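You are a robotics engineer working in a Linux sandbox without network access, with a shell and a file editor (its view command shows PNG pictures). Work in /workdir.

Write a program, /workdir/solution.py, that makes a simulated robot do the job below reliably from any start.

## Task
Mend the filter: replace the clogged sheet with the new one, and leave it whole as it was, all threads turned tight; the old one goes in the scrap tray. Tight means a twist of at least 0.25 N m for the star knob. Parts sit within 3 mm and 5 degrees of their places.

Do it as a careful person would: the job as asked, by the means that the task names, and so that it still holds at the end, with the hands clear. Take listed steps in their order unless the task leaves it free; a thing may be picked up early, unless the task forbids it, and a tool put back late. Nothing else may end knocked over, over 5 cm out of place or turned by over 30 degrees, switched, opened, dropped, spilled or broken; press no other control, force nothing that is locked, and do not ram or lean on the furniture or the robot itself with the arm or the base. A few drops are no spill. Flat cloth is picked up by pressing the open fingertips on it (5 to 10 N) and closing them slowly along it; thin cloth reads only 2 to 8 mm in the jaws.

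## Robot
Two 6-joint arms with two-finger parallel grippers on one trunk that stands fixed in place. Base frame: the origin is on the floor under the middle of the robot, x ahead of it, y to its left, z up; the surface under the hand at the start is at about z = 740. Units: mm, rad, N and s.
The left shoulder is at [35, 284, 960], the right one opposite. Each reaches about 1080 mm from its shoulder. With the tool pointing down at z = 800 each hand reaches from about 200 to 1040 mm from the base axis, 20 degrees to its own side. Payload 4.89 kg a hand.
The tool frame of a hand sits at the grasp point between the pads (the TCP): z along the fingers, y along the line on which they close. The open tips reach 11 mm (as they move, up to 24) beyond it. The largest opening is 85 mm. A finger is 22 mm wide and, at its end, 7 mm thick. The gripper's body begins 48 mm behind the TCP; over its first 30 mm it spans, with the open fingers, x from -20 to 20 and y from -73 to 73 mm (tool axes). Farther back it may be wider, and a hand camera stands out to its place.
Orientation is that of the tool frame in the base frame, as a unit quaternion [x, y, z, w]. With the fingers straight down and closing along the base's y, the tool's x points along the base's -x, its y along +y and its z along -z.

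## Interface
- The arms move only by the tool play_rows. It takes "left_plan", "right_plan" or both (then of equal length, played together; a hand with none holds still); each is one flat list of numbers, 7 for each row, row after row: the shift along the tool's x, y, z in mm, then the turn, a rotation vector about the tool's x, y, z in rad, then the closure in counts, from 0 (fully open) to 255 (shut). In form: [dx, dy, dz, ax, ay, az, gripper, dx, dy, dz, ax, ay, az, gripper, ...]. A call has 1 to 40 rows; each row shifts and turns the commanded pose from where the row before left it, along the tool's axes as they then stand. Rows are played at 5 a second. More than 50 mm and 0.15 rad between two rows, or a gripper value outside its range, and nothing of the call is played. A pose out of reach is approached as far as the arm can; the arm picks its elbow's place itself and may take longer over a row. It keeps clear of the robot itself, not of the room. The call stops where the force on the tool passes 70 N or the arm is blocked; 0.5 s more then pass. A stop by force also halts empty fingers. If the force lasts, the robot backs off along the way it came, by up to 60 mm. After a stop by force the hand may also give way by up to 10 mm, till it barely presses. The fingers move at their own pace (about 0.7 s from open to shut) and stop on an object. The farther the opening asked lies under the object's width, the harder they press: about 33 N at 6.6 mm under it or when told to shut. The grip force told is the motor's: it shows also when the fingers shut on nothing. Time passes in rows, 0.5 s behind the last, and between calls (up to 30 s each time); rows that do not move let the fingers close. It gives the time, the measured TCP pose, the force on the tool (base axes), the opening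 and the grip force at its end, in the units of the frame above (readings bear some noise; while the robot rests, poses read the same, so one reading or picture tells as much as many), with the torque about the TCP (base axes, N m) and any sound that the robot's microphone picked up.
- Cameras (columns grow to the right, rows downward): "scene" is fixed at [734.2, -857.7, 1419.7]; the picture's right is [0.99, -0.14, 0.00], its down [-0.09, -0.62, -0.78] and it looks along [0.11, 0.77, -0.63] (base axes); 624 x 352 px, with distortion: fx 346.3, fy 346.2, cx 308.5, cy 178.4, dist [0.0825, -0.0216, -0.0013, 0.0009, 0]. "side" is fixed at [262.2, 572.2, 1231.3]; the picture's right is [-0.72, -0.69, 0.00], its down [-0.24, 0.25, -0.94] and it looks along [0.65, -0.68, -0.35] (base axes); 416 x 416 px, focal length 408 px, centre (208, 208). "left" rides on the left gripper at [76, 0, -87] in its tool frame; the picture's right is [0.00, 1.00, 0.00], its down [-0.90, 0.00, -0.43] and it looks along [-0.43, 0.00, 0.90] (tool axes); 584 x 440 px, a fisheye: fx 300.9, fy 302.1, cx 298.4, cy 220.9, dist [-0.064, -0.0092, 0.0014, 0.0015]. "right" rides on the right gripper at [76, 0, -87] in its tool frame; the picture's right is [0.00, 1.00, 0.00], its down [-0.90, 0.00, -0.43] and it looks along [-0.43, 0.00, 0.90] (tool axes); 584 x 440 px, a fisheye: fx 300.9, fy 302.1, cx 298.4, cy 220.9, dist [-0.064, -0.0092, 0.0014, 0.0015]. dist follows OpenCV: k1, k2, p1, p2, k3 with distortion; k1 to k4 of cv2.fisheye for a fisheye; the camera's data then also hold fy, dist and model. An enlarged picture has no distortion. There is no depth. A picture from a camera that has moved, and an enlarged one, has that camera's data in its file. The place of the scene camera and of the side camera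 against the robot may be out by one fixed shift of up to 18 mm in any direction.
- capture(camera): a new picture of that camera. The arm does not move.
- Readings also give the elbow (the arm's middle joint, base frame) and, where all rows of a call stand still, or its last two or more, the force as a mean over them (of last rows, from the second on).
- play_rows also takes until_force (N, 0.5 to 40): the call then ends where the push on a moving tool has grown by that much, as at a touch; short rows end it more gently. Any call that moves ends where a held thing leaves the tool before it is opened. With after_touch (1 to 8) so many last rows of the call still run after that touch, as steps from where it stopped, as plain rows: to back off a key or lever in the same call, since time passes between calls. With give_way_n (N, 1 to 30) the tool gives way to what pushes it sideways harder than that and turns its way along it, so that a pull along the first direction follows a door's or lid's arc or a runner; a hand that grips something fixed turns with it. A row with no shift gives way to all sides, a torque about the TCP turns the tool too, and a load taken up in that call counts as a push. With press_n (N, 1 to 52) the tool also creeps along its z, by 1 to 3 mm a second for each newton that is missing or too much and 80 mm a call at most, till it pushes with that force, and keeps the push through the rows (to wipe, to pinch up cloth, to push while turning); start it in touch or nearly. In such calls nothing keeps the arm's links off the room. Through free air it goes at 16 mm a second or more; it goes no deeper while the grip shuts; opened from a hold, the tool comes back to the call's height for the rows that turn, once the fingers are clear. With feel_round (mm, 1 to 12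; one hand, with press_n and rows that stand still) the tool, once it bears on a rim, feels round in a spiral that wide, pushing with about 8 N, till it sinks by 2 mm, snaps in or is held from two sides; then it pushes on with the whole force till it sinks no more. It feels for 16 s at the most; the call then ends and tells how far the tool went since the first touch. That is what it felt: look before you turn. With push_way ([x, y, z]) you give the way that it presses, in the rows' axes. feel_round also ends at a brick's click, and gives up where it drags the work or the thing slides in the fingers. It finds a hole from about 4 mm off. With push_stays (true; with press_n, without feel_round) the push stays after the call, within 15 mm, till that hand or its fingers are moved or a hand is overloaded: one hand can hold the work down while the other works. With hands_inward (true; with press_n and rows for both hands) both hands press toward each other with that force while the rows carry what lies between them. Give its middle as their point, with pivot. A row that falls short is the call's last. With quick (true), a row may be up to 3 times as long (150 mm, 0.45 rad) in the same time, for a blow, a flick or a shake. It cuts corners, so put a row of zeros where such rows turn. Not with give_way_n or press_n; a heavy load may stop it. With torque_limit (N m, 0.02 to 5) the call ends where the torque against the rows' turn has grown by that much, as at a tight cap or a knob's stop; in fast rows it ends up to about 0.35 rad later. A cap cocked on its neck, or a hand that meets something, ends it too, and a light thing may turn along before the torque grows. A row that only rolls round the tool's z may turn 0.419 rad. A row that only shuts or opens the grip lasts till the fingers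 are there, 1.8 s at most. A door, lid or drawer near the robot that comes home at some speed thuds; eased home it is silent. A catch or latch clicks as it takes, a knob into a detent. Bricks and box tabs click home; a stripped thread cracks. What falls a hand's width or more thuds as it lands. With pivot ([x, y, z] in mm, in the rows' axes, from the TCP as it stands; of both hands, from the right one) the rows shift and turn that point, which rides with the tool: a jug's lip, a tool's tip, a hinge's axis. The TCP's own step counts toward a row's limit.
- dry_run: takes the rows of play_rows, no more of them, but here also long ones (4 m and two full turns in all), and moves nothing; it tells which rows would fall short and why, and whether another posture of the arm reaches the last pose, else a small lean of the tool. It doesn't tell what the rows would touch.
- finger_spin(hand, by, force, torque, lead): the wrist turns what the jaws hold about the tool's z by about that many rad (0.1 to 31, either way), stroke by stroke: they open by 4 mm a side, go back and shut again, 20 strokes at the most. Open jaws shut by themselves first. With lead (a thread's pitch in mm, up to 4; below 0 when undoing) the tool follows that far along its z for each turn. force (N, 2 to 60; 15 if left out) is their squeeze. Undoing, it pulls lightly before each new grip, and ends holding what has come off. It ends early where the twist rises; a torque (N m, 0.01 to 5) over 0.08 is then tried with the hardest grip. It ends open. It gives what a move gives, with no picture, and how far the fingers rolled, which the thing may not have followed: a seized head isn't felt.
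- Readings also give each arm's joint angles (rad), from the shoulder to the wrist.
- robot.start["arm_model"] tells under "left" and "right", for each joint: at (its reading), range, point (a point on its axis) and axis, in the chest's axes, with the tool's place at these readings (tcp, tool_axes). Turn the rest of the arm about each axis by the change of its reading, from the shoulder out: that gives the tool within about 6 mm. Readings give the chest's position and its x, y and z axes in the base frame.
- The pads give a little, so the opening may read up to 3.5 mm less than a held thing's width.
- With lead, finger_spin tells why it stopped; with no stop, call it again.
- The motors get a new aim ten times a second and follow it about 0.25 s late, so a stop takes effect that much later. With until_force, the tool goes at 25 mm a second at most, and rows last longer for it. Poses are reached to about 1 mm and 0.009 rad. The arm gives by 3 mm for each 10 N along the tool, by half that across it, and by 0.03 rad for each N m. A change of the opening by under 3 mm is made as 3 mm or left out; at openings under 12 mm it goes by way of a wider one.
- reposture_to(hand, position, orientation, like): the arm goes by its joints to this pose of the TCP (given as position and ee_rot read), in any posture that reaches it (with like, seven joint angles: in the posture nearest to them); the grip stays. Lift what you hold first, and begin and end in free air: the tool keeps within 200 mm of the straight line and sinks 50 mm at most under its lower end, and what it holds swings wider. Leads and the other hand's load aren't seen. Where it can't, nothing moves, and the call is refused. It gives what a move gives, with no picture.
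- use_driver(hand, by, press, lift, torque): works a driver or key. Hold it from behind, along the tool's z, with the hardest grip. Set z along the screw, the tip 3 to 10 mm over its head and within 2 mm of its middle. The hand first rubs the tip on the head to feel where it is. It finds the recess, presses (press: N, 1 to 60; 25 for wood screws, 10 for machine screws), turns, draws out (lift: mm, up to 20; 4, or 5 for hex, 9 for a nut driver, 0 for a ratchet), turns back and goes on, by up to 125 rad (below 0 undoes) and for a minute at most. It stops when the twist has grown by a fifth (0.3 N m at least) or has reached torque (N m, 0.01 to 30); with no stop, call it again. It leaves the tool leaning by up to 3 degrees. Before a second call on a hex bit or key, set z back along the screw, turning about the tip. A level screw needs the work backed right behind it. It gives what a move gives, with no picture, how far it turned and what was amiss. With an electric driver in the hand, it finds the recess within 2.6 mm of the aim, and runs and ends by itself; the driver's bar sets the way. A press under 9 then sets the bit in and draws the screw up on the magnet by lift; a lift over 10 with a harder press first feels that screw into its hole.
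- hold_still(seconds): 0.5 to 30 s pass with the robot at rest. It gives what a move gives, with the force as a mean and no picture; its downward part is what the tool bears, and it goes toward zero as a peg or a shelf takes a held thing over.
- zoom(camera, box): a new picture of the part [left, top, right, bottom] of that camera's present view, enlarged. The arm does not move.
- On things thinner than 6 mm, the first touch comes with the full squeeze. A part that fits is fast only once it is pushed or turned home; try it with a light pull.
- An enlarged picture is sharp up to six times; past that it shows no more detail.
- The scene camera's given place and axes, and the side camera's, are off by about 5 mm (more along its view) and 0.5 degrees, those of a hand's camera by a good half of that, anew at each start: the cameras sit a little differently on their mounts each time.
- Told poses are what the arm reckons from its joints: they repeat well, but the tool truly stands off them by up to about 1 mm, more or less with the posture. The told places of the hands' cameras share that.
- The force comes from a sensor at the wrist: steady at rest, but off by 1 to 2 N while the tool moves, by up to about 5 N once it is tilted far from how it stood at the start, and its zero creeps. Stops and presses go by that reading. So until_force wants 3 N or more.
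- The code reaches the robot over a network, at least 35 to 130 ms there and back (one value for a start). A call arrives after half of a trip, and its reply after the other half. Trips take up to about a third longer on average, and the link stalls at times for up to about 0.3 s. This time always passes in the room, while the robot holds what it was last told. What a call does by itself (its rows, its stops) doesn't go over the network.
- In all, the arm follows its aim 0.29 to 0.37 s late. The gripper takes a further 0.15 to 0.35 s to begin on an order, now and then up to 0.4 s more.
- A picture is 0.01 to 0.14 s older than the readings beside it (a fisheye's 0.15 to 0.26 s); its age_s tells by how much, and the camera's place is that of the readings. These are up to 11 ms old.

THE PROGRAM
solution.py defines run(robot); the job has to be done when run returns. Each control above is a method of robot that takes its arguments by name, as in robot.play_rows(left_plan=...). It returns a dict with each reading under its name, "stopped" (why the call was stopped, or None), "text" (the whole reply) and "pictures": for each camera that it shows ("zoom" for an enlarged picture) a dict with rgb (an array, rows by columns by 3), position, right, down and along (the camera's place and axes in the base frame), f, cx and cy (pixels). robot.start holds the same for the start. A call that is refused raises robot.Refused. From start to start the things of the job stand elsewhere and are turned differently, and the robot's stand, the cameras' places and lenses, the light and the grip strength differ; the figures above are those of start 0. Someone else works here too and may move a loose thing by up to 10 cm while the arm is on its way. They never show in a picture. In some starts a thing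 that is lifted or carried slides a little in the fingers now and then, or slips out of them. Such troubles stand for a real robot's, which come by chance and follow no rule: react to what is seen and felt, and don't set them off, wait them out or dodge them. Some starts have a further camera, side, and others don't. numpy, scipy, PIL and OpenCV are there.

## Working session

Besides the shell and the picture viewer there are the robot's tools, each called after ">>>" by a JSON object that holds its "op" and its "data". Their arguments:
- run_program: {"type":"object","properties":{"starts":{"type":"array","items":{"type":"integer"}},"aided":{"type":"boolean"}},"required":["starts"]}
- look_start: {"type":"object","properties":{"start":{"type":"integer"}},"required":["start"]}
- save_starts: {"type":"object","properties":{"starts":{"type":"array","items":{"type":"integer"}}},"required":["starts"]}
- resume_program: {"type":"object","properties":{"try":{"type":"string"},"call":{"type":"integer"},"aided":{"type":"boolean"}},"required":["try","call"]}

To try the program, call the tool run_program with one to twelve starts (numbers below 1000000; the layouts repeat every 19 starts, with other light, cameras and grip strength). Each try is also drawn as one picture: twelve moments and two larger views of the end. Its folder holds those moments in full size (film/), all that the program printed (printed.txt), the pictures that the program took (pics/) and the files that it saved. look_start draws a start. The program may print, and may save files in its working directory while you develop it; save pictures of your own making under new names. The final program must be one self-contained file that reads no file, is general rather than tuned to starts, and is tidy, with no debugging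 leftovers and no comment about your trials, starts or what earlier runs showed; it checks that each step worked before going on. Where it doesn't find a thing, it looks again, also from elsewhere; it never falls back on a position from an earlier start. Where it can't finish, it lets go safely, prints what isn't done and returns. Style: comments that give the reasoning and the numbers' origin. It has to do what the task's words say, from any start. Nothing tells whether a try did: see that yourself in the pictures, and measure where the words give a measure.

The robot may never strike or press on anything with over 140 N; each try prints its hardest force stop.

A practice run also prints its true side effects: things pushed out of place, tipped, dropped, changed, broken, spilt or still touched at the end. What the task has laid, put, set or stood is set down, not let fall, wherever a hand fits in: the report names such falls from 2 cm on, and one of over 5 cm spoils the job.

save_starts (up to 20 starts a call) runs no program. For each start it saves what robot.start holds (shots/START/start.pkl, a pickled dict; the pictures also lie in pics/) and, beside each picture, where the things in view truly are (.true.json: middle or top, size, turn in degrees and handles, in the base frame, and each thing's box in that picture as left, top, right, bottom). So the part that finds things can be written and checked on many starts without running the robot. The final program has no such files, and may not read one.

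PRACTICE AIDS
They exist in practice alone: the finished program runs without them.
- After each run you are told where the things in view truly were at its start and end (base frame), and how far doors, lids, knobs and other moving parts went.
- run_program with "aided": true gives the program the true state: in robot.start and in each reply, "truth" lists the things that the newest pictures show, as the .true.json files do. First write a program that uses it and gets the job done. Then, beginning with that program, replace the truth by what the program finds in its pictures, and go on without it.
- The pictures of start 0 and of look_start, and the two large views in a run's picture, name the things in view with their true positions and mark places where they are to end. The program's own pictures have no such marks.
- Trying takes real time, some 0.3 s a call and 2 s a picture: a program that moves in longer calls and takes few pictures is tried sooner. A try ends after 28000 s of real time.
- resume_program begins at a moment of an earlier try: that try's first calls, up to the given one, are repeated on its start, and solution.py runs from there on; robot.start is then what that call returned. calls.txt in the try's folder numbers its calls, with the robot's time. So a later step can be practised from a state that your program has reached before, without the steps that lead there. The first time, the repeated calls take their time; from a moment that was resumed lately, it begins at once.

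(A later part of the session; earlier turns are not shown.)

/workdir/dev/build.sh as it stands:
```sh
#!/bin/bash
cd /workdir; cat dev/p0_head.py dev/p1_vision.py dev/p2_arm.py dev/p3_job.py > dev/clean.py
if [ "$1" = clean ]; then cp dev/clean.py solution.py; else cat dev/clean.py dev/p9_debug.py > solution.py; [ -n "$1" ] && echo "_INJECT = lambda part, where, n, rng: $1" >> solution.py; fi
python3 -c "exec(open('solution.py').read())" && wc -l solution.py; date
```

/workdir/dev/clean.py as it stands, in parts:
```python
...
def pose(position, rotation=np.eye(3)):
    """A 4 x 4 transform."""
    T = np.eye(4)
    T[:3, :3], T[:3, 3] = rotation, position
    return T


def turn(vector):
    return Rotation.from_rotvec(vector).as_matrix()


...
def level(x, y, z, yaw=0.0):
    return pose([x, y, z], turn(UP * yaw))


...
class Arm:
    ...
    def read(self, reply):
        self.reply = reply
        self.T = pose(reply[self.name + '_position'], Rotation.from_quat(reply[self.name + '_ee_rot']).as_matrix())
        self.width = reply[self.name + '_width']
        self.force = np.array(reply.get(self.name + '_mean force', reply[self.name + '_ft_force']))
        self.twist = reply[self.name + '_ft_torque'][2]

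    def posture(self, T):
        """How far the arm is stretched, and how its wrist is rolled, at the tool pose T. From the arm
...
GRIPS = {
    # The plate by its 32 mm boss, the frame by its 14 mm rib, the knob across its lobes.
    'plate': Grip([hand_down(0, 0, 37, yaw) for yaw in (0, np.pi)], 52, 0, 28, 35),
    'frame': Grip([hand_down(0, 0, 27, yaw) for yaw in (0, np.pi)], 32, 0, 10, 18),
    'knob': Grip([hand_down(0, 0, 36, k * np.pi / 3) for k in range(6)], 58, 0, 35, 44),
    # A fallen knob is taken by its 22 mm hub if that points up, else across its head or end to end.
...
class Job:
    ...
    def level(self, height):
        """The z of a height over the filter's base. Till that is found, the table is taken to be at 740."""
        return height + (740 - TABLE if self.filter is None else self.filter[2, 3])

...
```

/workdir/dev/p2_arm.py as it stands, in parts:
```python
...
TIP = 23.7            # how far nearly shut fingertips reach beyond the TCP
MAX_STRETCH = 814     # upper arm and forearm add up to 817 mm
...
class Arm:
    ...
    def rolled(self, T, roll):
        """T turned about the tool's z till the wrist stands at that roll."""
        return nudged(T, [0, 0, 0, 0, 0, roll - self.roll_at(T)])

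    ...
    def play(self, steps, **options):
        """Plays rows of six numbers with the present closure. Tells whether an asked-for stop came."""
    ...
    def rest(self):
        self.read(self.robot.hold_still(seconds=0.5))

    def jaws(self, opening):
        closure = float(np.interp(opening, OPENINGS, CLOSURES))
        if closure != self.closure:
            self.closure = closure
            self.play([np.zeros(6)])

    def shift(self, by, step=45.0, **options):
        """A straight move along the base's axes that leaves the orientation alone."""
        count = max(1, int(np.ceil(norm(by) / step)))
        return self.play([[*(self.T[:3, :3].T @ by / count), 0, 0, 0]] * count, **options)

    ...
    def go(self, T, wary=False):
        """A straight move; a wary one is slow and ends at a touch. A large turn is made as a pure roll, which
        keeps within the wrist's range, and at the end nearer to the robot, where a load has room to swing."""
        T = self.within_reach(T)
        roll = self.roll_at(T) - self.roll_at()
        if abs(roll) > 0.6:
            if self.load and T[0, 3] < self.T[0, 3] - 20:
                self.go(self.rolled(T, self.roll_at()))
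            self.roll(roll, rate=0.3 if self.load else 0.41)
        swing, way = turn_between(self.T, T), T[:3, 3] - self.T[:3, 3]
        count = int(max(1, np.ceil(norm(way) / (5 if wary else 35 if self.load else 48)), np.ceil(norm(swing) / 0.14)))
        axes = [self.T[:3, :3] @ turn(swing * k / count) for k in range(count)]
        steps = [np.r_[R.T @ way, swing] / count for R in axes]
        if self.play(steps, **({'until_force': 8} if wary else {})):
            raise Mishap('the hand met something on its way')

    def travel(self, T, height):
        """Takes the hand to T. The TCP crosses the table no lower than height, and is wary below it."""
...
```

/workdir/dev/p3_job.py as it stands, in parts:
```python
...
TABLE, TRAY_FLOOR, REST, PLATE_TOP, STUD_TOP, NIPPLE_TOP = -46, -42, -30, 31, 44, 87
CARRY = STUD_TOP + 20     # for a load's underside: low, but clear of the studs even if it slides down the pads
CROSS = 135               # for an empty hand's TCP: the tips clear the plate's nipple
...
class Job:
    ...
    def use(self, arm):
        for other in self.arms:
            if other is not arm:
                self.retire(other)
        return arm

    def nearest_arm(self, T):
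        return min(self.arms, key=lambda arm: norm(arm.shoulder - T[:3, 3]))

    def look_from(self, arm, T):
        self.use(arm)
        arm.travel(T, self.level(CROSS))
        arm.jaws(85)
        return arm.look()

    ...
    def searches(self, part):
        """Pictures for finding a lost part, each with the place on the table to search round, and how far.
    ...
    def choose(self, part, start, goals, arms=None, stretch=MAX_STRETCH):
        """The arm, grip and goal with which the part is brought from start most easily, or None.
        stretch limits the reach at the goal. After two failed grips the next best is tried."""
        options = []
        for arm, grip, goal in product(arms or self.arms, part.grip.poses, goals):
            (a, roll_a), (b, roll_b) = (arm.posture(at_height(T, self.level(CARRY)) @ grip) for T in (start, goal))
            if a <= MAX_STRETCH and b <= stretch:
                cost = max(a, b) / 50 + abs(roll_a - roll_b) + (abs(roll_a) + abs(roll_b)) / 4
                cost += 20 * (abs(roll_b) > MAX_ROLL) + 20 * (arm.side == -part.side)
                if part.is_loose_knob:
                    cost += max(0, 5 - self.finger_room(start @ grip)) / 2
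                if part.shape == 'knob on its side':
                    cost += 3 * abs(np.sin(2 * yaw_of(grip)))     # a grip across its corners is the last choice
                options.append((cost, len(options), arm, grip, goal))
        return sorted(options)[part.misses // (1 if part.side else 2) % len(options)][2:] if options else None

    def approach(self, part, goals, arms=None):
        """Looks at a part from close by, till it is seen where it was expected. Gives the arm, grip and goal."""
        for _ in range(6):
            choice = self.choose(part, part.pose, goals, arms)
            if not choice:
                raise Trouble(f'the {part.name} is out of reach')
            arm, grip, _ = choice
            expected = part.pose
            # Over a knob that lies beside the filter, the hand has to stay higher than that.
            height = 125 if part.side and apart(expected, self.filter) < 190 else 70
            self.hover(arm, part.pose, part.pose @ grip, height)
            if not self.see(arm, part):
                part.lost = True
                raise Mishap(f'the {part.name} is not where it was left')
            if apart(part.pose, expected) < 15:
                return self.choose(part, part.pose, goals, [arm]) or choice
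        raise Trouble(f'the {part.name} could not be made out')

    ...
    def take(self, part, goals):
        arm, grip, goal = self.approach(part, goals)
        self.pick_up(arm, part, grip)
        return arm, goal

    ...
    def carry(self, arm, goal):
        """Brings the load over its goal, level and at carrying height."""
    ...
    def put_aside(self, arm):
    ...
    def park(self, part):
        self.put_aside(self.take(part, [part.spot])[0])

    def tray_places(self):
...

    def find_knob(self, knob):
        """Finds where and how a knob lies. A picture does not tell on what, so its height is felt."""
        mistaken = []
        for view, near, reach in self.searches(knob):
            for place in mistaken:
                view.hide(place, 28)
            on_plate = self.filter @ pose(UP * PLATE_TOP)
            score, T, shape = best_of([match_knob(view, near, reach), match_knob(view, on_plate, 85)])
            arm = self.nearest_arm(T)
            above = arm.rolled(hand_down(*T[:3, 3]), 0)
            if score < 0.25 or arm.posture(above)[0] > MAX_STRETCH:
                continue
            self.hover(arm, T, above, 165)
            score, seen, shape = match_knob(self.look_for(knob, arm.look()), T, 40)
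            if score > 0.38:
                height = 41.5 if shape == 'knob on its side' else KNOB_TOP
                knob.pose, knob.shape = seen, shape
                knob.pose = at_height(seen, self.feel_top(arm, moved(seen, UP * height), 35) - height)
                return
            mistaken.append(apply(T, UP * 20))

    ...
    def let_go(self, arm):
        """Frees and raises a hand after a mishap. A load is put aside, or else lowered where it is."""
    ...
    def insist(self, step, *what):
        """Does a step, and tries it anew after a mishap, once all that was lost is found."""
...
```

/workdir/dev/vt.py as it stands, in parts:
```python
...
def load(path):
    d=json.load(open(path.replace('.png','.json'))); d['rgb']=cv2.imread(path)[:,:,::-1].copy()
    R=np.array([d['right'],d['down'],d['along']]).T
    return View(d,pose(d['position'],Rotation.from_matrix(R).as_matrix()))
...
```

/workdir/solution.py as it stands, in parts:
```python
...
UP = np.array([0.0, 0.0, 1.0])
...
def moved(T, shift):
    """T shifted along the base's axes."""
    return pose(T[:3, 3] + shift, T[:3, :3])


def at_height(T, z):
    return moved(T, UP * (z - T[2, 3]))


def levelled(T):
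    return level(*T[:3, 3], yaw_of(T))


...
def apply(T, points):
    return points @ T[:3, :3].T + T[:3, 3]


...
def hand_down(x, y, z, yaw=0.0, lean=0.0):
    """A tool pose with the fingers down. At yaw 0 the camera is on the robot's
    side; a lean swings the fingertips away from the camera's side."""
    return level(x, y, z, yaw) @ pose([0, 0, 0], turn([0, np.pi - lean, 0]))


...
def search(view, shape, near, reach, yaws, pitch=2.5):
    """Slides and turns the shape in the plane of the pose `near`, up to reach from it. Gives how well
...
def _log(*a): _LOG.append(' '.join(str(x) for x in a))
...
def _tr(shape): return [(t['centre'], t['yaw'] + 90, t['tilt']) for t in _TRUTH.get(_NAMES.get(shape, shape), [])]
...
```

```bash
cd /workdir/dev && cat p9_debug.py; echo ------; cat t_fall.py; echo -----; cat t_knob.py; ls /workdir
```

```text
# ================= development logging (not part of the final program)
import traceback as _tb, pickle as _pk, sys as _sys
np.set_printoptions(suppress=True, linewidth=220, precision=2)
_LOG = []; _TRUTH = {}; _NAMES = {'old sheet': 'clogged sheet', 'frame': 'filter frame', 'screen': 'hop screen', 'plate': 'pressure plate', 'knob': 'star knob', 'tray': 'scrap tray', 'filter': 'filter frame'}
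_HALF = {'old sheet': 2, 'new sheet': 2, 'frame': 7, 'screen': 2, 'plate': 32.5, 'knob': 16.5, 'tray': 15, 'filter': 11}
def _log(*a): _LOG.append(' '.join(str(x) for x in a))
def _ps(T): return 'None' if T is None else '(%.1f %.1f %.1f y%.1f t%.3f)' % (*T[:3, 3], np.degrees(yaw_of(T)), tilt_of(T))
def _tr(shape): return [(t['centre'], t['yaw'] + 90, t['tilt']) for t in _TRUTH.get(_NAMES.get(shape, shape), [])]
class _Robot:
    def __init__(s, r): s.r = r; s.start = r.start; s.Refused = r.Refused; s.n = 0; s.arm = 'right'
    def __getattr__(s, name):
        def call(**k):
            r = getattr(s.r, name)(**k); s.n += 1
            seen = {}
            for t in r.get('truth', []):
                if 'centre' in t: seen.setdefault(t['name'], []).append(t)
            for n, ts in seen.items():
                if [(t['centre'], t['yaw'], t['tilt']) for t in ts] != [(t['centre'], t['yaw'], t['tilt']) for t in _TRUTH.get(n, [])] and name != 'capture': _log('          ~', n, [(t['centre'], t['yaw'] + 90, t['tilt']) for t in ts])
            _TRUTH.update(seen)
            if name == 'capture': _log('  #%d capture %s' % (s.n, k['camera'])); return r
            plan = None
            for h in ('left', 'right'):
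                if h + '_plan' in k: s.arm = h; plan = np.reshape(k[h + '_plan'], (-1, 7))
            h = s.arm; extra = [l[:150] for l in r['text'].split('\n') if l and not l.startswith(('left', 'right', 'chest', 'time_s', 'stopped'))]
            _log('  #%d %.0fs %s' % (s.n, r['time_s'], h[0]), 'still' if plan is None else '%dr %s g%d' % (len(plan), plan[:, :6].sum(0), plan[-1, 6]), *['%s=%s' % (a[:7], b) for a, b in k.items() if 'plan' not in a and a != 'seconds'],
                 '>', r[h + '_position'], 'q', r[h + '_joint angles'][6], 'F', r.get(h + '_mean force', r[h + '_ft_force']), 'M', r[h + '_ft_torque'][2], 'w', r[h + '_width'], r[h + '_gripper_force'], ('STOP ' + r['stopped'][8:110]) if r['stopped'] else '', extra or '')
            return r
        return call
def _wrap_fn(name, show):
    f = globals()[name]
    def g(*a, **k):
        out = f(*a, **k); _log('   ', name, show(a, out)); return out
    globals()[name] = g
_s0 = search
_wrap_fn('search', lambda a, o: '%s r%d %s %.2f' % (a[1], a[3], _ps(o[1]), o[0]))
_wrap_fn('match_knob', lambda a, o: '%s %s %.2f truth %s' % (o[2], _ps(o[1]), o[0], _tr('knob')))
_df = detect_fallen
def detect_fallen(*a):
    n = len(_LOG); out = _df(*a); del _LOG[n:]; _log('    detect_fallen', a[1], _ps(out), '' if out is None else apply(out, UP * _HALF.get(a[1], 0)), _tr(a[1])); return out
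_wrap_fn('fit', lambda a, o: '%s %s share %.2f n%d  centre %s truth %s' % (a[1], _ps(o[0]), o[1], len(o[2]), apply(o[0], UP * _HALF.get(a[1], 0)), _tr(a[1])))
_VIEWS = []
_look = Arm.look
def look(self):
    v = _look(self); _VIEWS.append((self.robot.n, self.name, v.camera, self.T, {k: list(t) for k, t in _TRUTH.items()})); return v
Arm.look = look
def _wrap_m(name):
    f = getattr(Job, name)
    def g(self, *a, **k):
        _log('==', name, *[getattr(x, 'name', '') for x in a])
        try: out = f(self, *a, **k)
        except (Mishap, Trouble) as e: _log('!!', name, repr(e)); raise
        if name == 'calibrate': _log('   filter', _ps(a[0].filter), 'yaw mrad %.1f' % (1e3 * yaw_of(a[0].filter)), 'mount', a[0].mount[:3, 3], _tr('filter'))
        if name == 'reserve_spot': _log('   spot', a[0].name, _ps(a[0].spot))
        if name == 'check_hold': _log('   hold', a[0].load.name, a[0].hold[:3, 3], Rotation.from_matrix(a[0].hold[:3, :3] @ turn([0, np.pi, 0])).as_euler('xyz') * 100)
        if name == 'tighten': _log('   ->', name, out)
        if name == 'measure_rise': _log('   -> rise', a[0].rise)
        if name == 'map_table': cv2.imwrite('free.png', np.uint8(self.free[::-1, ::-1]) * 255)
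        return out
    setattr(Job, name, g)
for _n in [n for n in vars(Job) if not n.startswith('_') and n not in ('level', 'choose', 'use', 'insist', 'retire', 'overviews', 'nearest_arm', 'settled', 'arm_for', 'tray_places', 'is_seated', 'hover', 'approach', 'see', 'look_for', 'other', 'searches', 'plan', 'finger_room') and callable(getattr(Job, n))]: _wrap_m(_n)
import os as _os
_INJECT = None
def _inject(job, arm, where, goal=None):
    part = arm.load; key = (part.name, where)
    _COUNT[key] = _COUNT.get(key, 0) + 1
    if not _INJECT or _DROPS.get(part.name, 0) >= 1 or not _INJECT(part, where, _COUNT[key], _RNG): return
    _DROPS[part.name] = _DROPS.get(part.name, 0) + 1
    if where == 'lift': arm.feel(_RNG.uniform(0.3, 1) * max(5, job.level(CARRY) - arm.load_height()), 18)
    else:
        way = (at_height(goal, arm.load_height()) @ inv(arm.hold) - arm.T)[:3, 3]
        if norm(way) < 30: _DROPS[part.name] -= 1; return
        arm.shift(way * _RNG.uniform(0.1, 0.95))
    _log('** injected drop', part.name, where, _ps(arm.T @ arm.hold))
    c = arm.closure; arm.load = None; arm.jaws(arm.width + 5); arm.rest(); arm.load = part; arm.closure = c; arm.play([np.zeros(6)])
_COUNT = {}; _DROPS = {}
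_lift, _carry = Job.lift, Job.carry
Job.lift = lambda s, arm: (_inject(s, arm, 'lift'), _lift(s, arm))[1]
Job.carry = lambda s, arm, goal: (_inject(s, arm, 'carry', goal), _carry(s, arm, goal))[1]
_run = run
def run(robot):
    global _RNG; _RNG = np.random.default_rng(int(abs(robot.start['left_position'][0] * 1000 + robot.start['right_position'][1] * 77)))
    try: _run(_Robot(robot))
    except Exception: _log(_tb.format_exc()); print(_tb.format_exc()[-600:])
    finally: _pk.dump(_VIEWS, open('views.pkl', 'wb')); open('log.txt', 'w').write('\n'.join(_LOG) + '\n')
------
# ---- test harness: how a knob lands from different heights and speeds
def _drop_test(job, knob):
    for h, v in [(46, 10)] * 3 + [(110, 10)] * 3 + [(46, 35)] * 2 + [(110, 35)] * 2:
        def go():
            arm, _ = job.take(knob, [knob.spot])
            a = _RNG.uniform(-.5, .5); way = np.array([np.sin(a), knob.side * np.cos(a), 0])
            goal = moved(at_height(job.screen.spot, job.level(TABLE + h)), -way * 60 + [15, 0, 0])
            goal = arm.rolled(goal @ inv(arm.hold), _RNG.uniform(-1, 1)) @ arm.hold
            job.carry(arm, goal); arm.go(goal @ inv(arm.hold))
            way = arm.T[:3, :3].T @ way; n = 2 if v > 20 else 4
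            arm.read(arm.robot.play_rows(**{arm.name + '_plan': [float(x) for i in range(n + 4) for x in (*(way * v), 0, 0, 0, 100 if i >= n - 1 else 255)]}))
            arm.rest(); arm.rest()
            try: arm.play([np.zeros(6)])
            except Mishap: pass
            job.let_go(arm)
            job.look_from(arm, hand_down(*job.screen.spot[:2, 3], 1000))
            t = _tr('knob'); t = t[knob.side < 0] if len(t) > 1 else t[0]
            print(h, v, 'tilt', t[2], 'dist', int(norm(np.array(t[0]) - apply(job.screen.spot, UP * 16))), end='; ')
        job.insist(go)
_plan = Job.plan
def _p(job):
    knob = job.knobs[1]
    return _plan(job)[:4] + [('off', job.take_off, knob), ('test', lambda: _drop_test(job, knob))]
Job.plan = _p
-----
# ---- test harness: drops a knob again and again
def _drop_test(job, knob, count, places):
    for k in range(count):
        try:
            def go():
                arm, _ = job.take(knob, [knob.spot])
                stud = arm.rolled(arm.filter @ knob.seat @ inv(arm.hold), 0) @ arm.hold
                job.carry(arm, stud)
                way = (knob.spot - stud)[:3, 3] * [1, 1, 0]; way = arm.T[:3, :3].T @ way / norm(way)
                d = _RNG.uniform(5, 60); rows = [d % 35] + [35] * int(d // 35); n = len(rows) - 1; rows += [35, 35]
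                _log('** injected drop', k, d)
                arm.read(arm.robot.play_rows(**{arm.name + '_plan': [float(v) for i, r in enumerate(rows) for v in (*(way * r), 0, 0, 0, 100 if i >= n else 255)]}))
                arm.rest(); arm.rest()
                try: arm.play([np.zeros(6)])
                except Mishap: pass
                _FELL.append(_tr('knob')[knob.side<0] if len(_tr('knob'))>1 else _tr('knob')); job.let_go(arm)
            job.insist(go)
            pass
            job.insist(job.park, knob)
            job.look_from(job.arm_for(knob), hand_down(*knob.pose[:2,3], 950)); print(k, 'fell', _FELL[-1], 'parked', _tr('knob')[knob.side<0] if len(_tr('knob'))>1 else _tr('knob'))
        except Trouble as t:
            print(k, 'TROUBLE', t, _tr('knob')); return
_plan = Job.plan
def _p(job):
    knob = job.knobs[int(_RNG.integers(2))]
    return _plan(job)[:4] + [('off', job.take_off, knob), ('test', lambda: _drop_test(job, knob, _N, None))]
Job.plan = _p
_FELL=[]
def _PLACES(k, s):
    u=_RNG.uniform
    return [(u(-60,-50), s*u(25,60), 93, 0), (u(-5,5)-4, s*(68+u(-3,3)), 90, 0) if _RNG.random()<.5 else (u(-30,0), s*u(84,90), 93, 0), (u(-30,30), s*u(210,280), 93, 0), (-150, s*u(60,100), 25, -1.25)][k]
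_N=5
dev
pics
runs
shots
solution.py
start0
```

```bash
cd /workdir/runs && ls | tail -4 && ls 029* && for d in 029*/*/; do echo "== $d"; cut -c1-400 $d/printed.txt | tail -4; grep -h "match_knob" $d/log.txt | tail -1 | cut -c1-220; grep -h "^   filter\|spot screen" $d/log.txt | tail -2 | cut -c1-70; done 2>&1 | head -70
```

```text
029_start101
029_start104
029_start109
029_start115
029_start101:
calls.txt
film
film.png
free.png
log.txt
pics
printed.txt
solution.py
views.pkl

029_start104:
calls.txt
film
film.png
free.png
log.txt
pics
printed.txt
solution.py
views.pkl

029_start109:
calls.txt
film
film.png
free.png
log.txt
pics
printed.txt
solution.py
views.pkl

029_start115:
calls.txt
film
film.png
free.png
log.txt
pics
printed.txt
solution.py
views.pkl
== 029_start101/film/
cut: 029_start101/film//printed.txt: No such file or directory
grep: 029_start101/film//log.txt: No such file or directory
grep: 029_start101/film//log.txt: No such file or directory
== 029_start101/pics/
cut: 029_start101/pics//printed.txt: No such file or directory
grep: 029_start101/pics//log.txt: No such file or directory
grep: 029_start101/pics//log.txt: No such file or directory
== 029_start104/film/
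cut: 029_start104/film//printed.txt: No such file or directory
grep: 029_start104/film//log.txt: No such file or directory
grep: 029_start104/film//log.txt: No such file or directory
== 029_start104/pics/
cut: 029_start104/pics//printed.txt: No such file or directory
grep: 029_start104/pics//log.txt: No such file or directory
grep: 029_start104/pics//log.txt: No such file or directory
== 029_start109/film/
cut: 029_start109/film//printed.txt: No such file or directory
grep: 029_start109/film//log.txt: No such file or directory
grep: 029_start109/film//log.txt: No such file or directory
== 029_start109/pics/
cut: 029_start109/pics//printed.txt: No such file or directory
grep: 029_start109/pics//log.txt: No such file or directory
grep: 029_start109/pics//log.txt: No such file or directory
== 029_start115/film/
cut: 029_start115/film//printed.txt: No such file or directory
grep: 029_start115/film//log.txt: No such file or directory
grep: 029_start115/film//log.txt: No such file or directory
== 029_start115/pics/
cut: 029_start115/pics//printed.txt: No such file or directory
grep: 029_start115/pics//log.txt: No such file or directory
grep: 029_start115/pics//log.txt: No such file or directory
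```

```bash
cd /workdir/runs && grep -h "spot screen\|^   filter" 025*/*/log.txt | cut -c1-60 | awk '/filter/{f=$2" "$3} /spot/{print f, "->", $3, $4}' | tr '\n' ';'
```

```text
grep: 025*/*/log.txt: No such file or directory
```

```bash
cd /workdir/runs && for d in 029_*/; do echo "== $d"; cut -c1-330 $d/printed.txt | tail -3; grep -h "match_knob" $d/log.txt | tail -1 | cut -c1-220; grep -h "^   filter\|spot screen" $d/log.txt | tail -2 | cut -c1-60; done; grep -h "spot screen\|^   filter" 025_*/log.txt | cut -c1-60 | awk '/filter/{f=$2" "$3} /spot/{print f, "->", $3, $4}' | tr '\n' ';'
```

```text
== 029_start101/
Mishap: the fingers met something over the left knob
Mishap: the fingers met something over the left knob
Stopped, as it went wrong time after time. Not done: test
    match_knob knob on its side (727.1 66.8 737.8 y-144.4 t0.000) 0.51 truth [([722.0, 63.0, 760.0], 214.0, 90), ([810.0, 32.0, 833.0], 0.0, 0)]
== reserve_spot screen
   spot screen (638.0 100.2 740.0 y0.1 t0.000)
== 029_start104/
46 10 tilt 0 dist 25; 46 10 tilt 180 dist 31; 46 10 tilt 180 dist 60; 110 10 tilt 61 dist 85; Stopped, as the left knob was not found. Not done: test
    match_knob knob on its side (835.1 57.9 817.0 y1.5 t0.000) 0.25 truth [([724.0, 54.0, 758.0], -50.0, 61), ([810.0, -18.0, 833.0], 0.0, 0)]
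== reserve_spot screen
   spot screen (638.1 50.1 740.0 y0.1 t0.000)
== 029_start109/
Mishap: the left knob is not where it was left
Mishap: the left knob is not where it was left
Stopped, as it went wrong time after time. Not done: test
    match_knob knob on its head (732.4 2.4 774.6 y32.3 t0.000) 0.21 truth [([723.0, 1.0, 756.0], -5.0, 180), ([810.0, -68.0, 833.0], 0.0, 0)]
== reserve_spot screen
   spot screen (637.8 0.0 739.9 y-0.0 t0.000)
== 029_start115/
Mishap: the fingers met something over the left knob
Mishap: the fingers met something over the left knob
Stopped, as it went wrong time after time. Not done: test
    match_knob knob on its head (734.0 41.1 740.3 y73.6 t0.000) 0.43 truth [([734.0, 41.0, 756.0], -50.0, 180), ([810.0, -68.0, 833.0], 0.0, 0)]
== reserve_spot screen
   spot screen (637.8 0.3 740.1 y-0.0 t0.000)
(859.7 50.6 -> screen ;(859.7 50.6 -> (687.5 50.4;(809.8 -0.6 -> screen ;(809.8 -0.6 -> (637.8 -0.1;(810.0 0.3 -> screen ;(810.0 0.3 -> (638.2 0.2;(809.6 -49.8 -> screen ;(809.6 -49.8 -> (637.6 -49.6;(860.0 -50.3 -> screen ;(860.0 -50.3 -> (688.1 -50.1;(809.9 0.2 -> screen ;(809.9 0.2 -> (637.8 0.5;(860.2 -49.9 -> screen ;(860.2 -49.9 -> (688.3 -50.1;(810.0 -0.0 -> screen ;(810.0 -0.0 -> (637.9 0.4;(860.3 100.2 -> screen ;(860.3 100.2 -> (688.5 99.6;(809.7 50.4 -> screen ;(809.7 50.4 -> (637.8 50.3;(809.8 0.9 -> screen ;(809.8 0.9 -> (637.9 0.3;(809.9 99.9 -> screen ;(809.9 99.9 -> (637.9 100.5;
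```

```bash
cd /workdir/dev && cat > /tmp/reach.py <<'E'
import pickle,sys
exec(open('/workdir/dev/clean.py').read())
class R: start=pickle.load(open('/workdir/shots/0/start.pkl','rb'))
for name in ('right','left'):
    a=Arm(R,name)
    for g in GRIPS['frame'].poses:
        out=[]
        for tilt in (0,0.085,-0.085):
            T=level(865.8,-2.5,850)@pose([0,0,0],turn([0,tilt,0]))
            out.append(round(a.posture(T@g)[0]))
        print(name,out,round(a.posture(level(684,-388,850)@g)[0]))
E
python3 /tmp/reach.py
```

```text
right [814, 836, 792] 535
right [814, 836, 792] 535
left [816, 838, 795] 926
left [816, 838, 795] 926
```

```bash
cd /workdir/dev && cp p3_job.py p3_v5.py && cp p2_arm.py p2_v5.py && python3 - <<'E'
import re
s=open('p3_job.py').read()
def rep(a,b):
    global s
    assert s.count(a)==1,(s.count(a),a)
    s=s.replace(a,b)
rep("""        stretch limits the reach at the goal. After two failed grips the next best is tried.\"\"\"
        options = []
        for arm, grip, goal in product(arms or self.arms, part.grip.poses, goals):
            (a, roll_a), (b, roll_b) = (arm.posture(at_height(T, self.level(CARRY)) @ grip) for T in (start, goal))
            if a <= MAX_STRETCH and b <= stretch:
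""","""        stretch limits the reach. After two failed grips the next best is tried.\"\"\"
        options = []
        for arm, grip, goal in product(arms or self.arms, part.grip.poses, goals):
            ends = (at_height(levelled(T), self.level(CARRY)) for T in (start, goal))
            (a, roll_a), (b, roll_b) = (arm.posture(T @ grip) for T in ends)
            if a <= max(stretch, MAX_STRETCH) and b <= stretch:
""")
rep("""            choice = self.choose(part, part.pose, goals, arms)
            if not choice:
""","""            # A place seen from afar may be some way out, and an arm reaches farther below carrying height.
            choice = (self.choose(part, part.pose, goals, arms)
                      or self.choose(part, part.pose, goals, arms, MAX_STRETCH + 40))
            if not choice:
""")
rep("""        self.put_aside(self.take(part, [part.spot])[0])
""","""        # If no arm gets both at the part and to its spot, any arm takes it, and it is given a new spot.
        goal = part.spot if self.choose(part, part.pose, [part.spot]) else part.pose
        self.put_aside(self.take(part, [goal])[0])
""")
rep("""    def find_knob(self, knob):
        \"\"\"Finds where and how a knob lies. A picture does not tell on what, so its height is felt.\"\"\"
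        mistaken = []
        for view, near, reach in self.searches(knob):
            for place in mistaken:
""","""    def draw_out(self, knob, T):
        \"\"\"Drags out a knob that lies at the filter's foot, where the tabs keep an upright hand from it.\"\"\"
        x, y, _ = apply(inv(self.filter), T[:3, 3])
        # Leaning by 30 degrees, the fingers pass 5 mm in front of the tabs. Opened to 75 mm,
        # they fit round the knob however it lies.
        grip = self.filter @ hand_down(min(x, -81), y, TABLE + 12, lean=np.pi / 6) @ pose([0, 0, -TIP])
        knob.pose = self.filter @ pose([-165, y, TABLE])
        arm = self.use(self.nearest_arm(grip))
        arm.travel(moved(grip, -70 * grip[:3, 2]), self.level(CROSS))
        arm.jaws(75)
        arm.shift((grip - arm.T)[:3, 3], 5, until_force=4)
        arm.jaws(0)
        arm.shift((knob.pose - T)[:3, 3] * [1, 1, 0] + 2 * UP, 5, until_force=10)
        arm.jaws(75)
        arm.shift(-70 * grip[:3, 2])

    def find_knob(self, knob, draws=2):
        \"\"\"Finds where and how a knob lies. A picture does not tell on what, so its height is felt.\"\"\"
        mistaken = []
        for view, near, reach in self.searches(knob):
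            # Under the tabs a knob shows only in part, so there any black blob is taken for it.
            score, T = search(view, 'knob', self.filter @ pose([-100, 0, TABLE]), 30, [0])
            if draws and score > 0.4:
                self.draw_out(knob, T)
                return self.find_knob(knob, draws - 1)
            for place in mistaken:
""")
rep("""            if score > 0.38:
                height =""","""            if score > 0.38:
                x, y, z = apply(inv(self.filter), seen[:3, 3])
                if draws and -115 < x < -55 and abs(y) < 75 and z < 0:
                    self.draw_out(knob, seen)
                    return self.find_knob(knob, draws - 1)
                height =""")
open('p3_job.py','w').write(s)
s=open('p2_arm.py').read()
rep("""        count = int(max(1, np.ceil(norm(way) / (5 if wary else 35 if self.load else 48)), np.ceil(norm(swing) / 0.14)))
""","""        # A knob is carried slowly, since one that slips out at speed rolls far.
        step = 5 if wary else 48 if not self.load else 12 if self.load.side else 35
        count = int(max(1, np.ceil(norm(way) / step), np.ceil(norm(swing) / 0.14)))
""")
open('p2_arm.py','w').write(s)
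E
cat > t_tabs.py <<'E'
# ---- test harness: a knob is let fall in front of the filter, toward its tabs
def _drop_test(job, knob):
    for k in range(4):
        def go():
            arm, _ = job.take(knob, [knob.spot])
            u = _RNG.uniform
            goal = job.filter @ pose([u(-135, -118), u(-60, 60), TABLE + 110])
            goal = arm.rolled(goal @ inv(arm.hold), u(-1, 1)) @ arm.hold
            job.carry(arm, goal); arm.go(goal @ inv(arm.hold))
            way = arm.T[:3, :3].T @ np.array([1., 0, 0]); v = u(2, 5)
            arm.read(arm.robot.play_rows(**{arm.name + '_plan': [float(x) for i in range(6) for x in (*(way * v), 0, 0, 0, 100 if i >= 2 else 255)]}))
            arm.rest(); arm.rest()
            try: arm.play([np.zeros(6)])
            except Mishap: pass
            job.let_go(arm)
            job.look_from(arm, hand_down(*job.screen.spot[:2, 3], 1000))
            t = _tr('knob'); t = t[knob.side < 0] if len(t) > 1 else t[0]
            _log('** dropped', t); print('tilt', t[2], 'at', np.int32(np.array(t[0]) - job.filter[:3, 3]), end='; ')
        job.insist(go)
        job.insist(job.park, knob); print('ok')
_plan = Job.plan
def _p(job):
    knob = job.knobs[1]
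    return _plan(job)[:4] + [('off', job.take_off, knob), ('test', lambda: _drop_test(job, knob))]
Job.plan = _p
E
./build.sh; cat t_tabs.py >> ../solution.py; awk 'length>120' p*_{head,vision,arm,job}.py 2>/dev/null
```

```text
1441 solution.py
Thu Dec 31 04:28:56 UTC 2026
```

>>> {"op": "run_program", "data": {"starts": [101,104,109,115], "aided": true}}

```text
start 101: the program ran to its end; ended at 964 s after 512 calls; force stops 0; side effects: none; picture: runs/030_start101/film.png
truly, at the start (base frame, mm): new sheet middle [863.0, 316.0, 758.0], turned -107.0 degrees; hop screen middle [810.0, 100.0, 806.0], turned -90.0 degrees; filter frame middle [810.0, 100.0, 797.0], turned -90.0 degrees; pressure plate middle [810.0, 100.0, 840.0], turned -90.0 degrees; star knob middle [810.0, 168.0, 833.0], turned -90.0 degrees; star knob middle [810.0, 32.0, 833.0], turned -90.0 degrees; clogged sheet middle [810.0, 100.0, 788.0], turned -90.0 degrees; scrap tray top [830.0, -220.0, 744.0], turned -90.0 degrees
truly, at the end (base frame, mm): new sheet middle [864.0, 318.0, 758.0], turned -107.0 degrees; hop screen middle [810.0, 100.0, 806.0], turned -90.0 degrees; filter frame middle [810.0, 100.0, 797.0], turned -90.0 degrees; pressure plate middle [810.0, 100.0, 840.0], turned -90.0 degrees; star knob middle [635.0, 269.0, 756.0], turned -33.0 degrees; star knob middle [810.0, 32.0, 833.0], turned -90.0 degrees; clogged sheet middle [810.0, 100.0, 788.0], turned -90.0 degrees; scrap tray top [830.0, -220.0, 744.0], turned -90.0 degrees; sheet rest middle [769.0, 350.0, 748.0], turned -107.0 degrees
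tilt 60 at [-44 138 -28]; ok
tilt 90 at [-146    0  -25]; ok
tilt 90 at [-121  -45  -25]; ok
tilt 0 at [-119  -59  -29]; ok
Done: the new sheet is in, both knobs are tight, and the old sheet lies in the tray.

start 104: the program ran to its end; ended at 1425 s after 713 calls; force stops 0; side effects: none; picture: runs/030_start104/film.png
truly, at the start (base frame, mm): new sheet middle [850.0, 251.0, 758.0], turned -97.0 degrees; hop screen middle [810.0, 50.0, 806.0], turned -90.0 degrees; filter frame middle [810.0, 50.0, 797.0], turned -90.0 degrees; pressure plate middle [810.0, 50.0, 840.0], turned -90.0 degrees; star knob middle [810.0, 118.0, 833.0], turned -90.0 degrees; star knob middle [810.0, -18.0, 833.0], turned -90.0 degrees; clogged sheet middle [810.0, 50.0, 788.0], turned -90.0 degrees; scrap tray top [830.0, -270.0, 744.0], turned -90.0 degrees; sheet rest middle [750.0, 262.0, 748.0], turned -97.0 degrees; scrap tray middle [830.0, -270.0, 755.0], turned -90.0 degrees
truly, at the end (base frame, mm): new sheet middle [850.0, 251.0, 758.0], turned -97.0 degrees; hop screen middle [810.0, 50.0, 806.0], turned -90.0 degrees; filter frame middle [810.0, 50.0, 797.0], turned -90.0 degrees; pressure plate middle [810.0, 50.0, 840.0], turned -90.0 degrees; star knob middle [794.0, 398.0, 756.0], turned -81.0 degrees; star knob middle [810.0, -18.0, 833.0], turned -90.0 degrees; clogged sheet middle [810.0, 50.0, 788.0], turned -90.0 degrees; scrap tray top [830.0, -270.0, 744.0], turned -90.0 degrees; sheet rest middle [750.0, 262.0, 748.0], turned -97.0 degrees
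Mishap: the fingers met something over the left knob
Mishap: the left knob is not where it was left
tilt 180 at [-86 -85 -30]; ok
tilt 0 at [-133  -52   79]; ok
tilt 90 at [-98 -93 -26]; ok
tilt 60 at [-123  -28  -29]; Mishap: the fingers met something over the left knob
ok
Done: the new sheet is in, both knobs are tight, and the old sheet lies in the tray.

start 109: the program ran to its end; ended at 1028 s after 537 calls; force stops 0; side effects: none; picture: runs/030_start109/film.png
truly, at the start (base frame, mm): new sheet middle [894.0, 277.0, 758.0], turned -105.0 degrees; hop screen middle [810.0, 0.0, 806.0], turned -90.0 degrees; filter frame middle [810.0, 0.0, 797.0], turned -90.0 degrees; pressure plate middle [810.0, 0.0, 840.0], turned -90.0 degrees; star knob middle [810.0, 68.0, 833.0], turned -90.0 degrees; star knob middle [810.0, -68.0, 833.0], turned -90.0 degrees; clogged sheet middle [810.0, 0.0, 788.0], turned -90.0 degrees; scrap tray top [830.0, -320.0, 744.0], turned -90.0 degrees; sheet rest middle [798.0, 302.0, 748.0], turned -105.0 degrees
truly, at the end (base frame, mm): new sheet middle [894.0, 277.0, 758.0], turned -105.0 degrees; hop screen middle [810.0, 0.0, 806.0], turned -90.0 degrees; filter frame middle [810.0, 0.0, 797.0], turned -90.0 degrees; pressure plate middle [810.0, 0.0, 840.0], turned -90.0 degrees; star knob middle [750.0, 194.0, 756.0], turned 83.0 degrees; star knob middle [810.0, -68.0, 833.0], turned -90.0 degrees; clogged sheet middle [810.0, 0.0, 788.0], turned -90.0 degrees; scrap tray top [830.0, -320.0, 744.0], turned -90.0 degrees
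tilt 0 at [-112  -50  -29]; ok
tilt 0 at [-113  -38  -29]; ok
tilt 60 at [-104  -50  -28]; ok
tilt 60 at [-117  -45  -28]; ok
Done: the new sheet is in, both knobs are tight, and the old sheet lies in the tray.

start 115: the program ran to its end; ended at 1472 s after 765 calls; force stops 0; side effects: none; picture: runs/030_start115/film.png
truly, at the start (base frame, mm): new sheet middle [881.0, 352.0, 758.0], turned -65.0 degrees; hop screen middle [810.0, 0.0, 806.0], turned -90.0 degrees; filter frame middle [810.0, 0.0, 797.0], turned -90.0 degrees; pressure plate middle [810.0, 0.0, 840.0], turned -90.0 degrees; star knob middle [810.0, 68.0, 833.0], turned -90.0 degrees; star knob middle [810.0, -68.0, 833.0], turned -90.0 degrees; clogged sheet middle [810.0, 0.0, 788.0], turned -90.0 degrees; scrap tray top [830.0, -320.0, 744.0], turned -90.0 degrees; scrap tray middle [830.0, -320.0, 755.0], turned -90.0 degrees
truly, at the end (base frame, mm): new sheet middle [881.0, 352.0, 758.0], turned -65.0 degrees; hop screen middle [810.0, 0.0, 806.0], turned -90.0 degrees; filter frame middle [810.0, 0.0, 797.0], turned -90.0 degrees; pressure plate middle [810.0, 0.0, 840.0], turned -90.0 degrees; star knob middle [625.0, 165.0, 756.0], turned 19.0 degrees; star knob middle [810.0, -68.0, 833.0], turned -90.0 degrees; clogged sheet middle [810.0, 0.0, 788.0], turned -90.0 degrees; scrap tray top [830.0, -320.0, 744.0], turned -90.0 degrees
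Mishap: the left knob has left the fingers
Mishap: the left knob has left the fingers
Mishap: the left knob has left the fingers
tilt 180 at [ -63 -183  -30]; Mishap: the left knob has left the fingers
ok
tilt 60 at [-160    9  -29]; ok
Mishap: the left knob has left the fingers
tilt 0 at [-105  -36  -30]; ok
tilt 0 at [-122   13   78]; ok
Done: the new sheet is in, both knobs are tight, and the old sheet lies in the tray.
```

```bash
cd /workdir/runs && grep -c "== draw_out" 030_*/log.txt; for d in 030_*/; do grep -h -A16 "== draw_out" $d/log.txt | grep -v "search\|capture" | awk '/draw_out/{print "--"} /~ star|g255|until/{print}' | cut -c1-170 | head -14; done
```

```text
030_start101/log.txt:0
030_start104/log.txt:0
030_start109/log.txt:4
030_start115/log.txt:1
--
  #170 295s r 18r [43.85  0.71 75.61  0.    0.    0.01] g0 until_f=8 > [650.5, -51.2, 833.0] q 0.389 F [-0.2, -0.3, -0.8] M 0.03 w 84.7 0.0  
  #172 299s r 14r [ 0.41  0.86 69.74  0.    0.    0.  ] g30 until_f=4 > [686.1, -49.6, 772.8] q 0.37 F [-0.7, 0.0, -0.8] M 0.0 w 74.8 0.1  
          ~ star knob [([697.0, -50.0, 757.0], -7.0, 0), ([810.0, -68.0, 833.0], 0.0, 0)]
  #173 302s r 1r [0. 0. 0. 0. 0. 0.] g255 > [686.1, -49.5, 772.8] q 0.37 F [-0.64, 0.16, -0.9] M 0.02 w 40.5 31.4  
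          ~ star knob [([645.0, -50.0, 758.0], -7.0, 0), ([810.0, -68.0, 833.0], 0.0, 0)]
  #174 304s r 11r [ 44.29  -0.08 -28.02   0.     0.     0.  ] g255 until_f=10 > [634.8, -49.9, 774.6] q 0.401 F [-0.4, 0.0, -0.4] M -0.02 w 40.5 31.6  
          ~ star knob [([646.0, -50.0, 756.0], -8.0, 0), ([810.0, -68.0, 833.0], 0.0, 0)]
--
          ~ star knob [([710.0, 26.0, 756.0], -63.0, 0), ([810.0, -68.0, 833.0], 0.0, 0)]
  #251 457s r 18r [44.02 -0.46 76.32  0.    0.   -0.01] g0 until_f=8 > [648.2, -37.1, 834.7] q 0.405 F [-0.8, 0.1, -1.1] M -0.01 w 84.7 0.1  
  #253 462s r 15r [ 0.63 -0.48 71.23  0.    0.    0.  ] g30 until_f=4 > [683.5, -37.2, 772.9] q 0.382 F [0.1, -0.3, -0.5] M 0.0 w 74.8 0.1  
  #254 464s r 1r [0. 0. 0. 0. 0. 0.] g255 > [683.4, -37.3, 773.0] q 0.382 F [0.06, -0.22, -0.76] M 0.02 w 0.0 26.3  
  #255 467s r 11r [ 42.71   0.18 -26.76   0.     0.     0.  ] g255 until_f=10 > [633.1, -37.3, 774.4] q 0.415 F [0.4, 0.4, -1.3] M -0.03 w 0.0 26.0  
--
  #590 1125s r 18r [44.51  0.03 76.03  0.    0.   -0.  ] g0 until_f=8 > [655.9, -35.9, 833.8] q 0.401 F [0.7, -1.4, 0.2] M 0.12 w 84.4 0.1  
  #592 1130s r 15r [-0.25  0.59 70.54  0.    0.    0.  ] g30 until_f=4 > [691.2, -35.4, 772.8] q 0.379 F [0.3, -1.5, -0.2] M 0.14 w 74.4 0.1  
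          ~ star knob [([704.0, -36.0, 757.0], 248.0, 0), ([810.0, -68.0, 833.0], 0.0, 0)]
  #593 1132s r 1r [0. 0. 0. 0. 0. 0.] g255 > [691.0, -35.5, 772.7] q 0.379 F [0.29, -1.31, -0.26] M 0.12 w 40.4 32.0  
          ~ star knob [([646.0, -36.0, 759.0], 248.0, 0), ([810.0, -68.0, 833.0], 0.0, 0)]
  #594 1135s r 12r [ 49.62   0.09 -30.85   0.     0.     0.  ] g255 until_f=10 > [632.6, -35.5, 775.4] q 0.419 F [0.3, -1.3, -0.7] M 0.11 w 40.4 31.7  
          ~ star knob [([646.0, -35.0, 756.0], 250.0, 0), ([810.0, -68.0, 833.0], 0.0, 0)]
```

```bash
cd /workdir/runs && grep -n -B3 "has left the fingers" 030_start115/log.txt | grep "^[0-9]*-  #" | cut -c1-230
```

```text
269-  #139 239s l 23r [   0.22   -0.01 -110.04    0.      0.      0.  ] g255 until_f=18 > [624.4, 163.7, 816.7] q 0.108 F [-0.2, 0.1, 0.0] M 0.01 w 29.6 0.1 STOP in row 9 (left hand): the held thing left the tool; the commanded po
333-  #165 296s l 15r [ 0.15 -0.14 71.66  0.    0.    0.  ] g255 until_f=4 > [579.3, 201.1, 764.7] q 0.26 F [0.1, -0.2, 0.5] M 0.02 w 0.0 26.5  
396-  #191 349s l 22r [  -0.48    0.62 -108.71    0.      0.      0.  ] g255 until_f=18 > [608.8, 285.5, 828.7] q -0.653 F [0.3, -0.1, -0.3] M 0.01 w 22.0 1.1 STOP in row 12 (left hand): the held thing left the tool; the commanded
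398-  #192 353s l 13r [ 0.44 -0.28 63.72  0.    0.    0.  ] g255 until_f=4 > [608.9, 285.4, 764.9] q -0.653 F [0.1, 0.2, 0.8] M 0.02 w 0.0 23.4  
730-  #349 658s r 1r [ 0.37 -0.37  0.09 -0.   -0.    0.  ] g255 > [637.8, -1.0, 895.5] q -0.216 F [0.7, 0.0, -0.3] M 0.02 w 22.0 32.7  
732-  #350 663s r 21r [  0.39   0.13 102.45   0.     0.     0.  ] g255 until_f=5.0 > [638.4, -0.2, 796.6] q -0.216 F [0.4, -1.2, 1.0] M 0.02 w 0.0 24.5 STOP in row 21 (right hand): the held thing left the tool; the commanded pose 
1117-  #533 1013s l 23r [   0.02    0.49 -110.08    0.      0.      0.  ] g255 until_f=18 > [626.0, 163.7, 812.2] q 1.056 F [0.2, -0.2, 0.3] M 0.0 w 0.0 22.4 STOP in row 8 (left hand): the held thing left the tool; the commanded p
```

```bash
cd /workdir/runs && grep -n "== draw_out\|\*\* dropped\|match_knob\|search knob r30\|== find_knob\|== park\|~ star" 030_start109/log.txt | awk '/dropped/{n++} n==2' | cut -c1-170 | head -40
```

```text
469:** dropped ([696.0, -38.0, 756.0], -65.0, 0)
471:== find_knob left knob
480:    search knob r30 (699.7 -27.3 739.9 y-0.1 t0.000) 0.23
485:    match_knob knob (695.0 -37.4 739.9 y-66.9 t0.000) 0.47 truth [([696.0, -38.0, 756.0], -65.0, 0), ([810.0, -68.0, 833.0], 0.0, 0)]
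490:    match_knob knob on its side (734.7 32.6 816.9 y1.4 t0.000) 0.32 truth [([696.0, -38.0, 756.0], -65.0, 0), ([810.0, -68.0, 833.0], 0.0, 0)]
498:    match_knob knob (695.0 -37.4 739.9 y-62.5 t0.000) 0.50 truth [([696.0, -38.0, 756.0], -65.0, 0), ([810.0, -68.0, 833.0], 0.0, 0)]
499:== draw_out left knob 
502:          ~ star knob [([710.0, 26.0, 756.0], -63.0, 0), ([810.0, -68.0, 833.0], 0.0, 0)]
510:== find_knob left knob 
517:    search knob r30 (707.2 25.2 739.9 y-0.1 t0.000) 0.65
518:== draw_out left knob 
526:          ~ star knob [([710.0, 25.0, 757.0], -63.0, 0), ([810.0, -68.0, 833.0], 0.0, 0)]
528:          ~ star knob [([648.0, 26.0, 758.0], -63.0, 0), ([810.0, -68.0, 833.0], 0.0, 0)]
530:          ~ star knob [([648.0, 26.0, 756.0], -64.0, 0), ([810.0, -68.0, 833.0], 0.0, 0)]
533:== find_knob left knob 
540:    search knob r30 (689.7 12.7 739.9 y-0.1 t0.000) 0.06
545:    match_knob knob (644.7 25.2 739.9 y-1.4 t0.000) 0.52 truth [([648.0, 26.0, 756.0], -64.0, 0), ([810.0, -68.0, 833.0], 0.0, 0)]
550:    match_knob knob on its side (794.7 0.1 816.9 y-113.2 t0.000) 0.19 truth [([648.0, 26.0, 756.0], -64.0, 0), ([810.0, -68.0, 833.0], 0.0, 0)]
558:    match_knob knob (646.2 25.2 739.9 y-2.8 t0.000) 0.55 truth [([648.0, 26.0, 756.0], -64.0, 0), ([810.0, -68.0, 833.0], 0.0, 0)]
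565:== park left knob
574:    match_knob knob (646.2 25.2 739.8 y-4.1 t0.000) 0.54 truth [([648.0, 26.0, 756.0], -64.0, 0), ([810.0, -68.0, 833.0], 0.0, 0)]
583:          ~ star knob [([648.0, 25.0, 757.0], -64.0, 0), ([810.0, -68.0, 833.0], 0.0, 0)]
587:          ~ star knob [([648.0, 26.0, 866.0], -64.0, 0), ([810.0, -68.0, 833.0], 0.0, 0)]
594:          ~ star knob [([751.0, 192.0, 867.0], -68.0, 0), ([810.0, -68.0, 833.0], 0.0, 0)]
599:          ~ star knob [([750.0, 193.0, 867.0], -68.0, 1), ([810.0, -68.0, 833.0], 0.0, 0)]
601:          ~ star knob [([750.0, 193.0, 765.0], -68.0, 1), ([810.0, -68.0, 833.0], 0.0, 0)]
603:          ~ star knob [([750.0, 193.0, 757.0], -68.0, 0), ([810.0, -68.0, 833.0], 0.0, 0)]
607:          ~ star knob [([750.0, 193.0, 756.0], -68.0, 0), ([810.0, -68.0, 833.0], 0.0, 0)]
619:    match_knob knob (748.1 193.0 739.9 y-8.9 t0.000) 0.54 truth [([750.0, 193.0, 756.0], -68.0, 0), ([810.0, -68.0, 833.0], 0.0, 0)]
627:          ~ star knob [([750.0, 192.0, 757.0], -68.0, 0), ([810.0, -68.0, 833.0], 0.0, 0)]
631:          ~ star knob [([750.0, 193.0, 868.0], -68.0, 0), ([810.0, -68.0, 833.0], 0.0, 0)]
636:          ~ star knob [([684.0, -15.0, 868.0], -86.0, 1), ([810.0, -68.0, 833.0], 0.0, 0)]
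638:          ~ star knob [([683.0, -15.0, 867.0], 234.0, 0), ([810.0, -68.0, 833.0], 0.0, 0)]
640:          ~ star knob [([684.0, -16.0, 868.0], 234.0, 0), ([810.0, -68.0, 833.0], 0.0, 0)]
642:          ~ star knob [([684.0, -16.0, 867.0], 234.0, 0), ([810.0, -68.0, 833.0], 0.0, 0)]
644:          ~ star knob [([705.0, -50.0, 757.0], 164.0, 60), ([810.0, -68.0, 833.0], 0.0, 0)]
```

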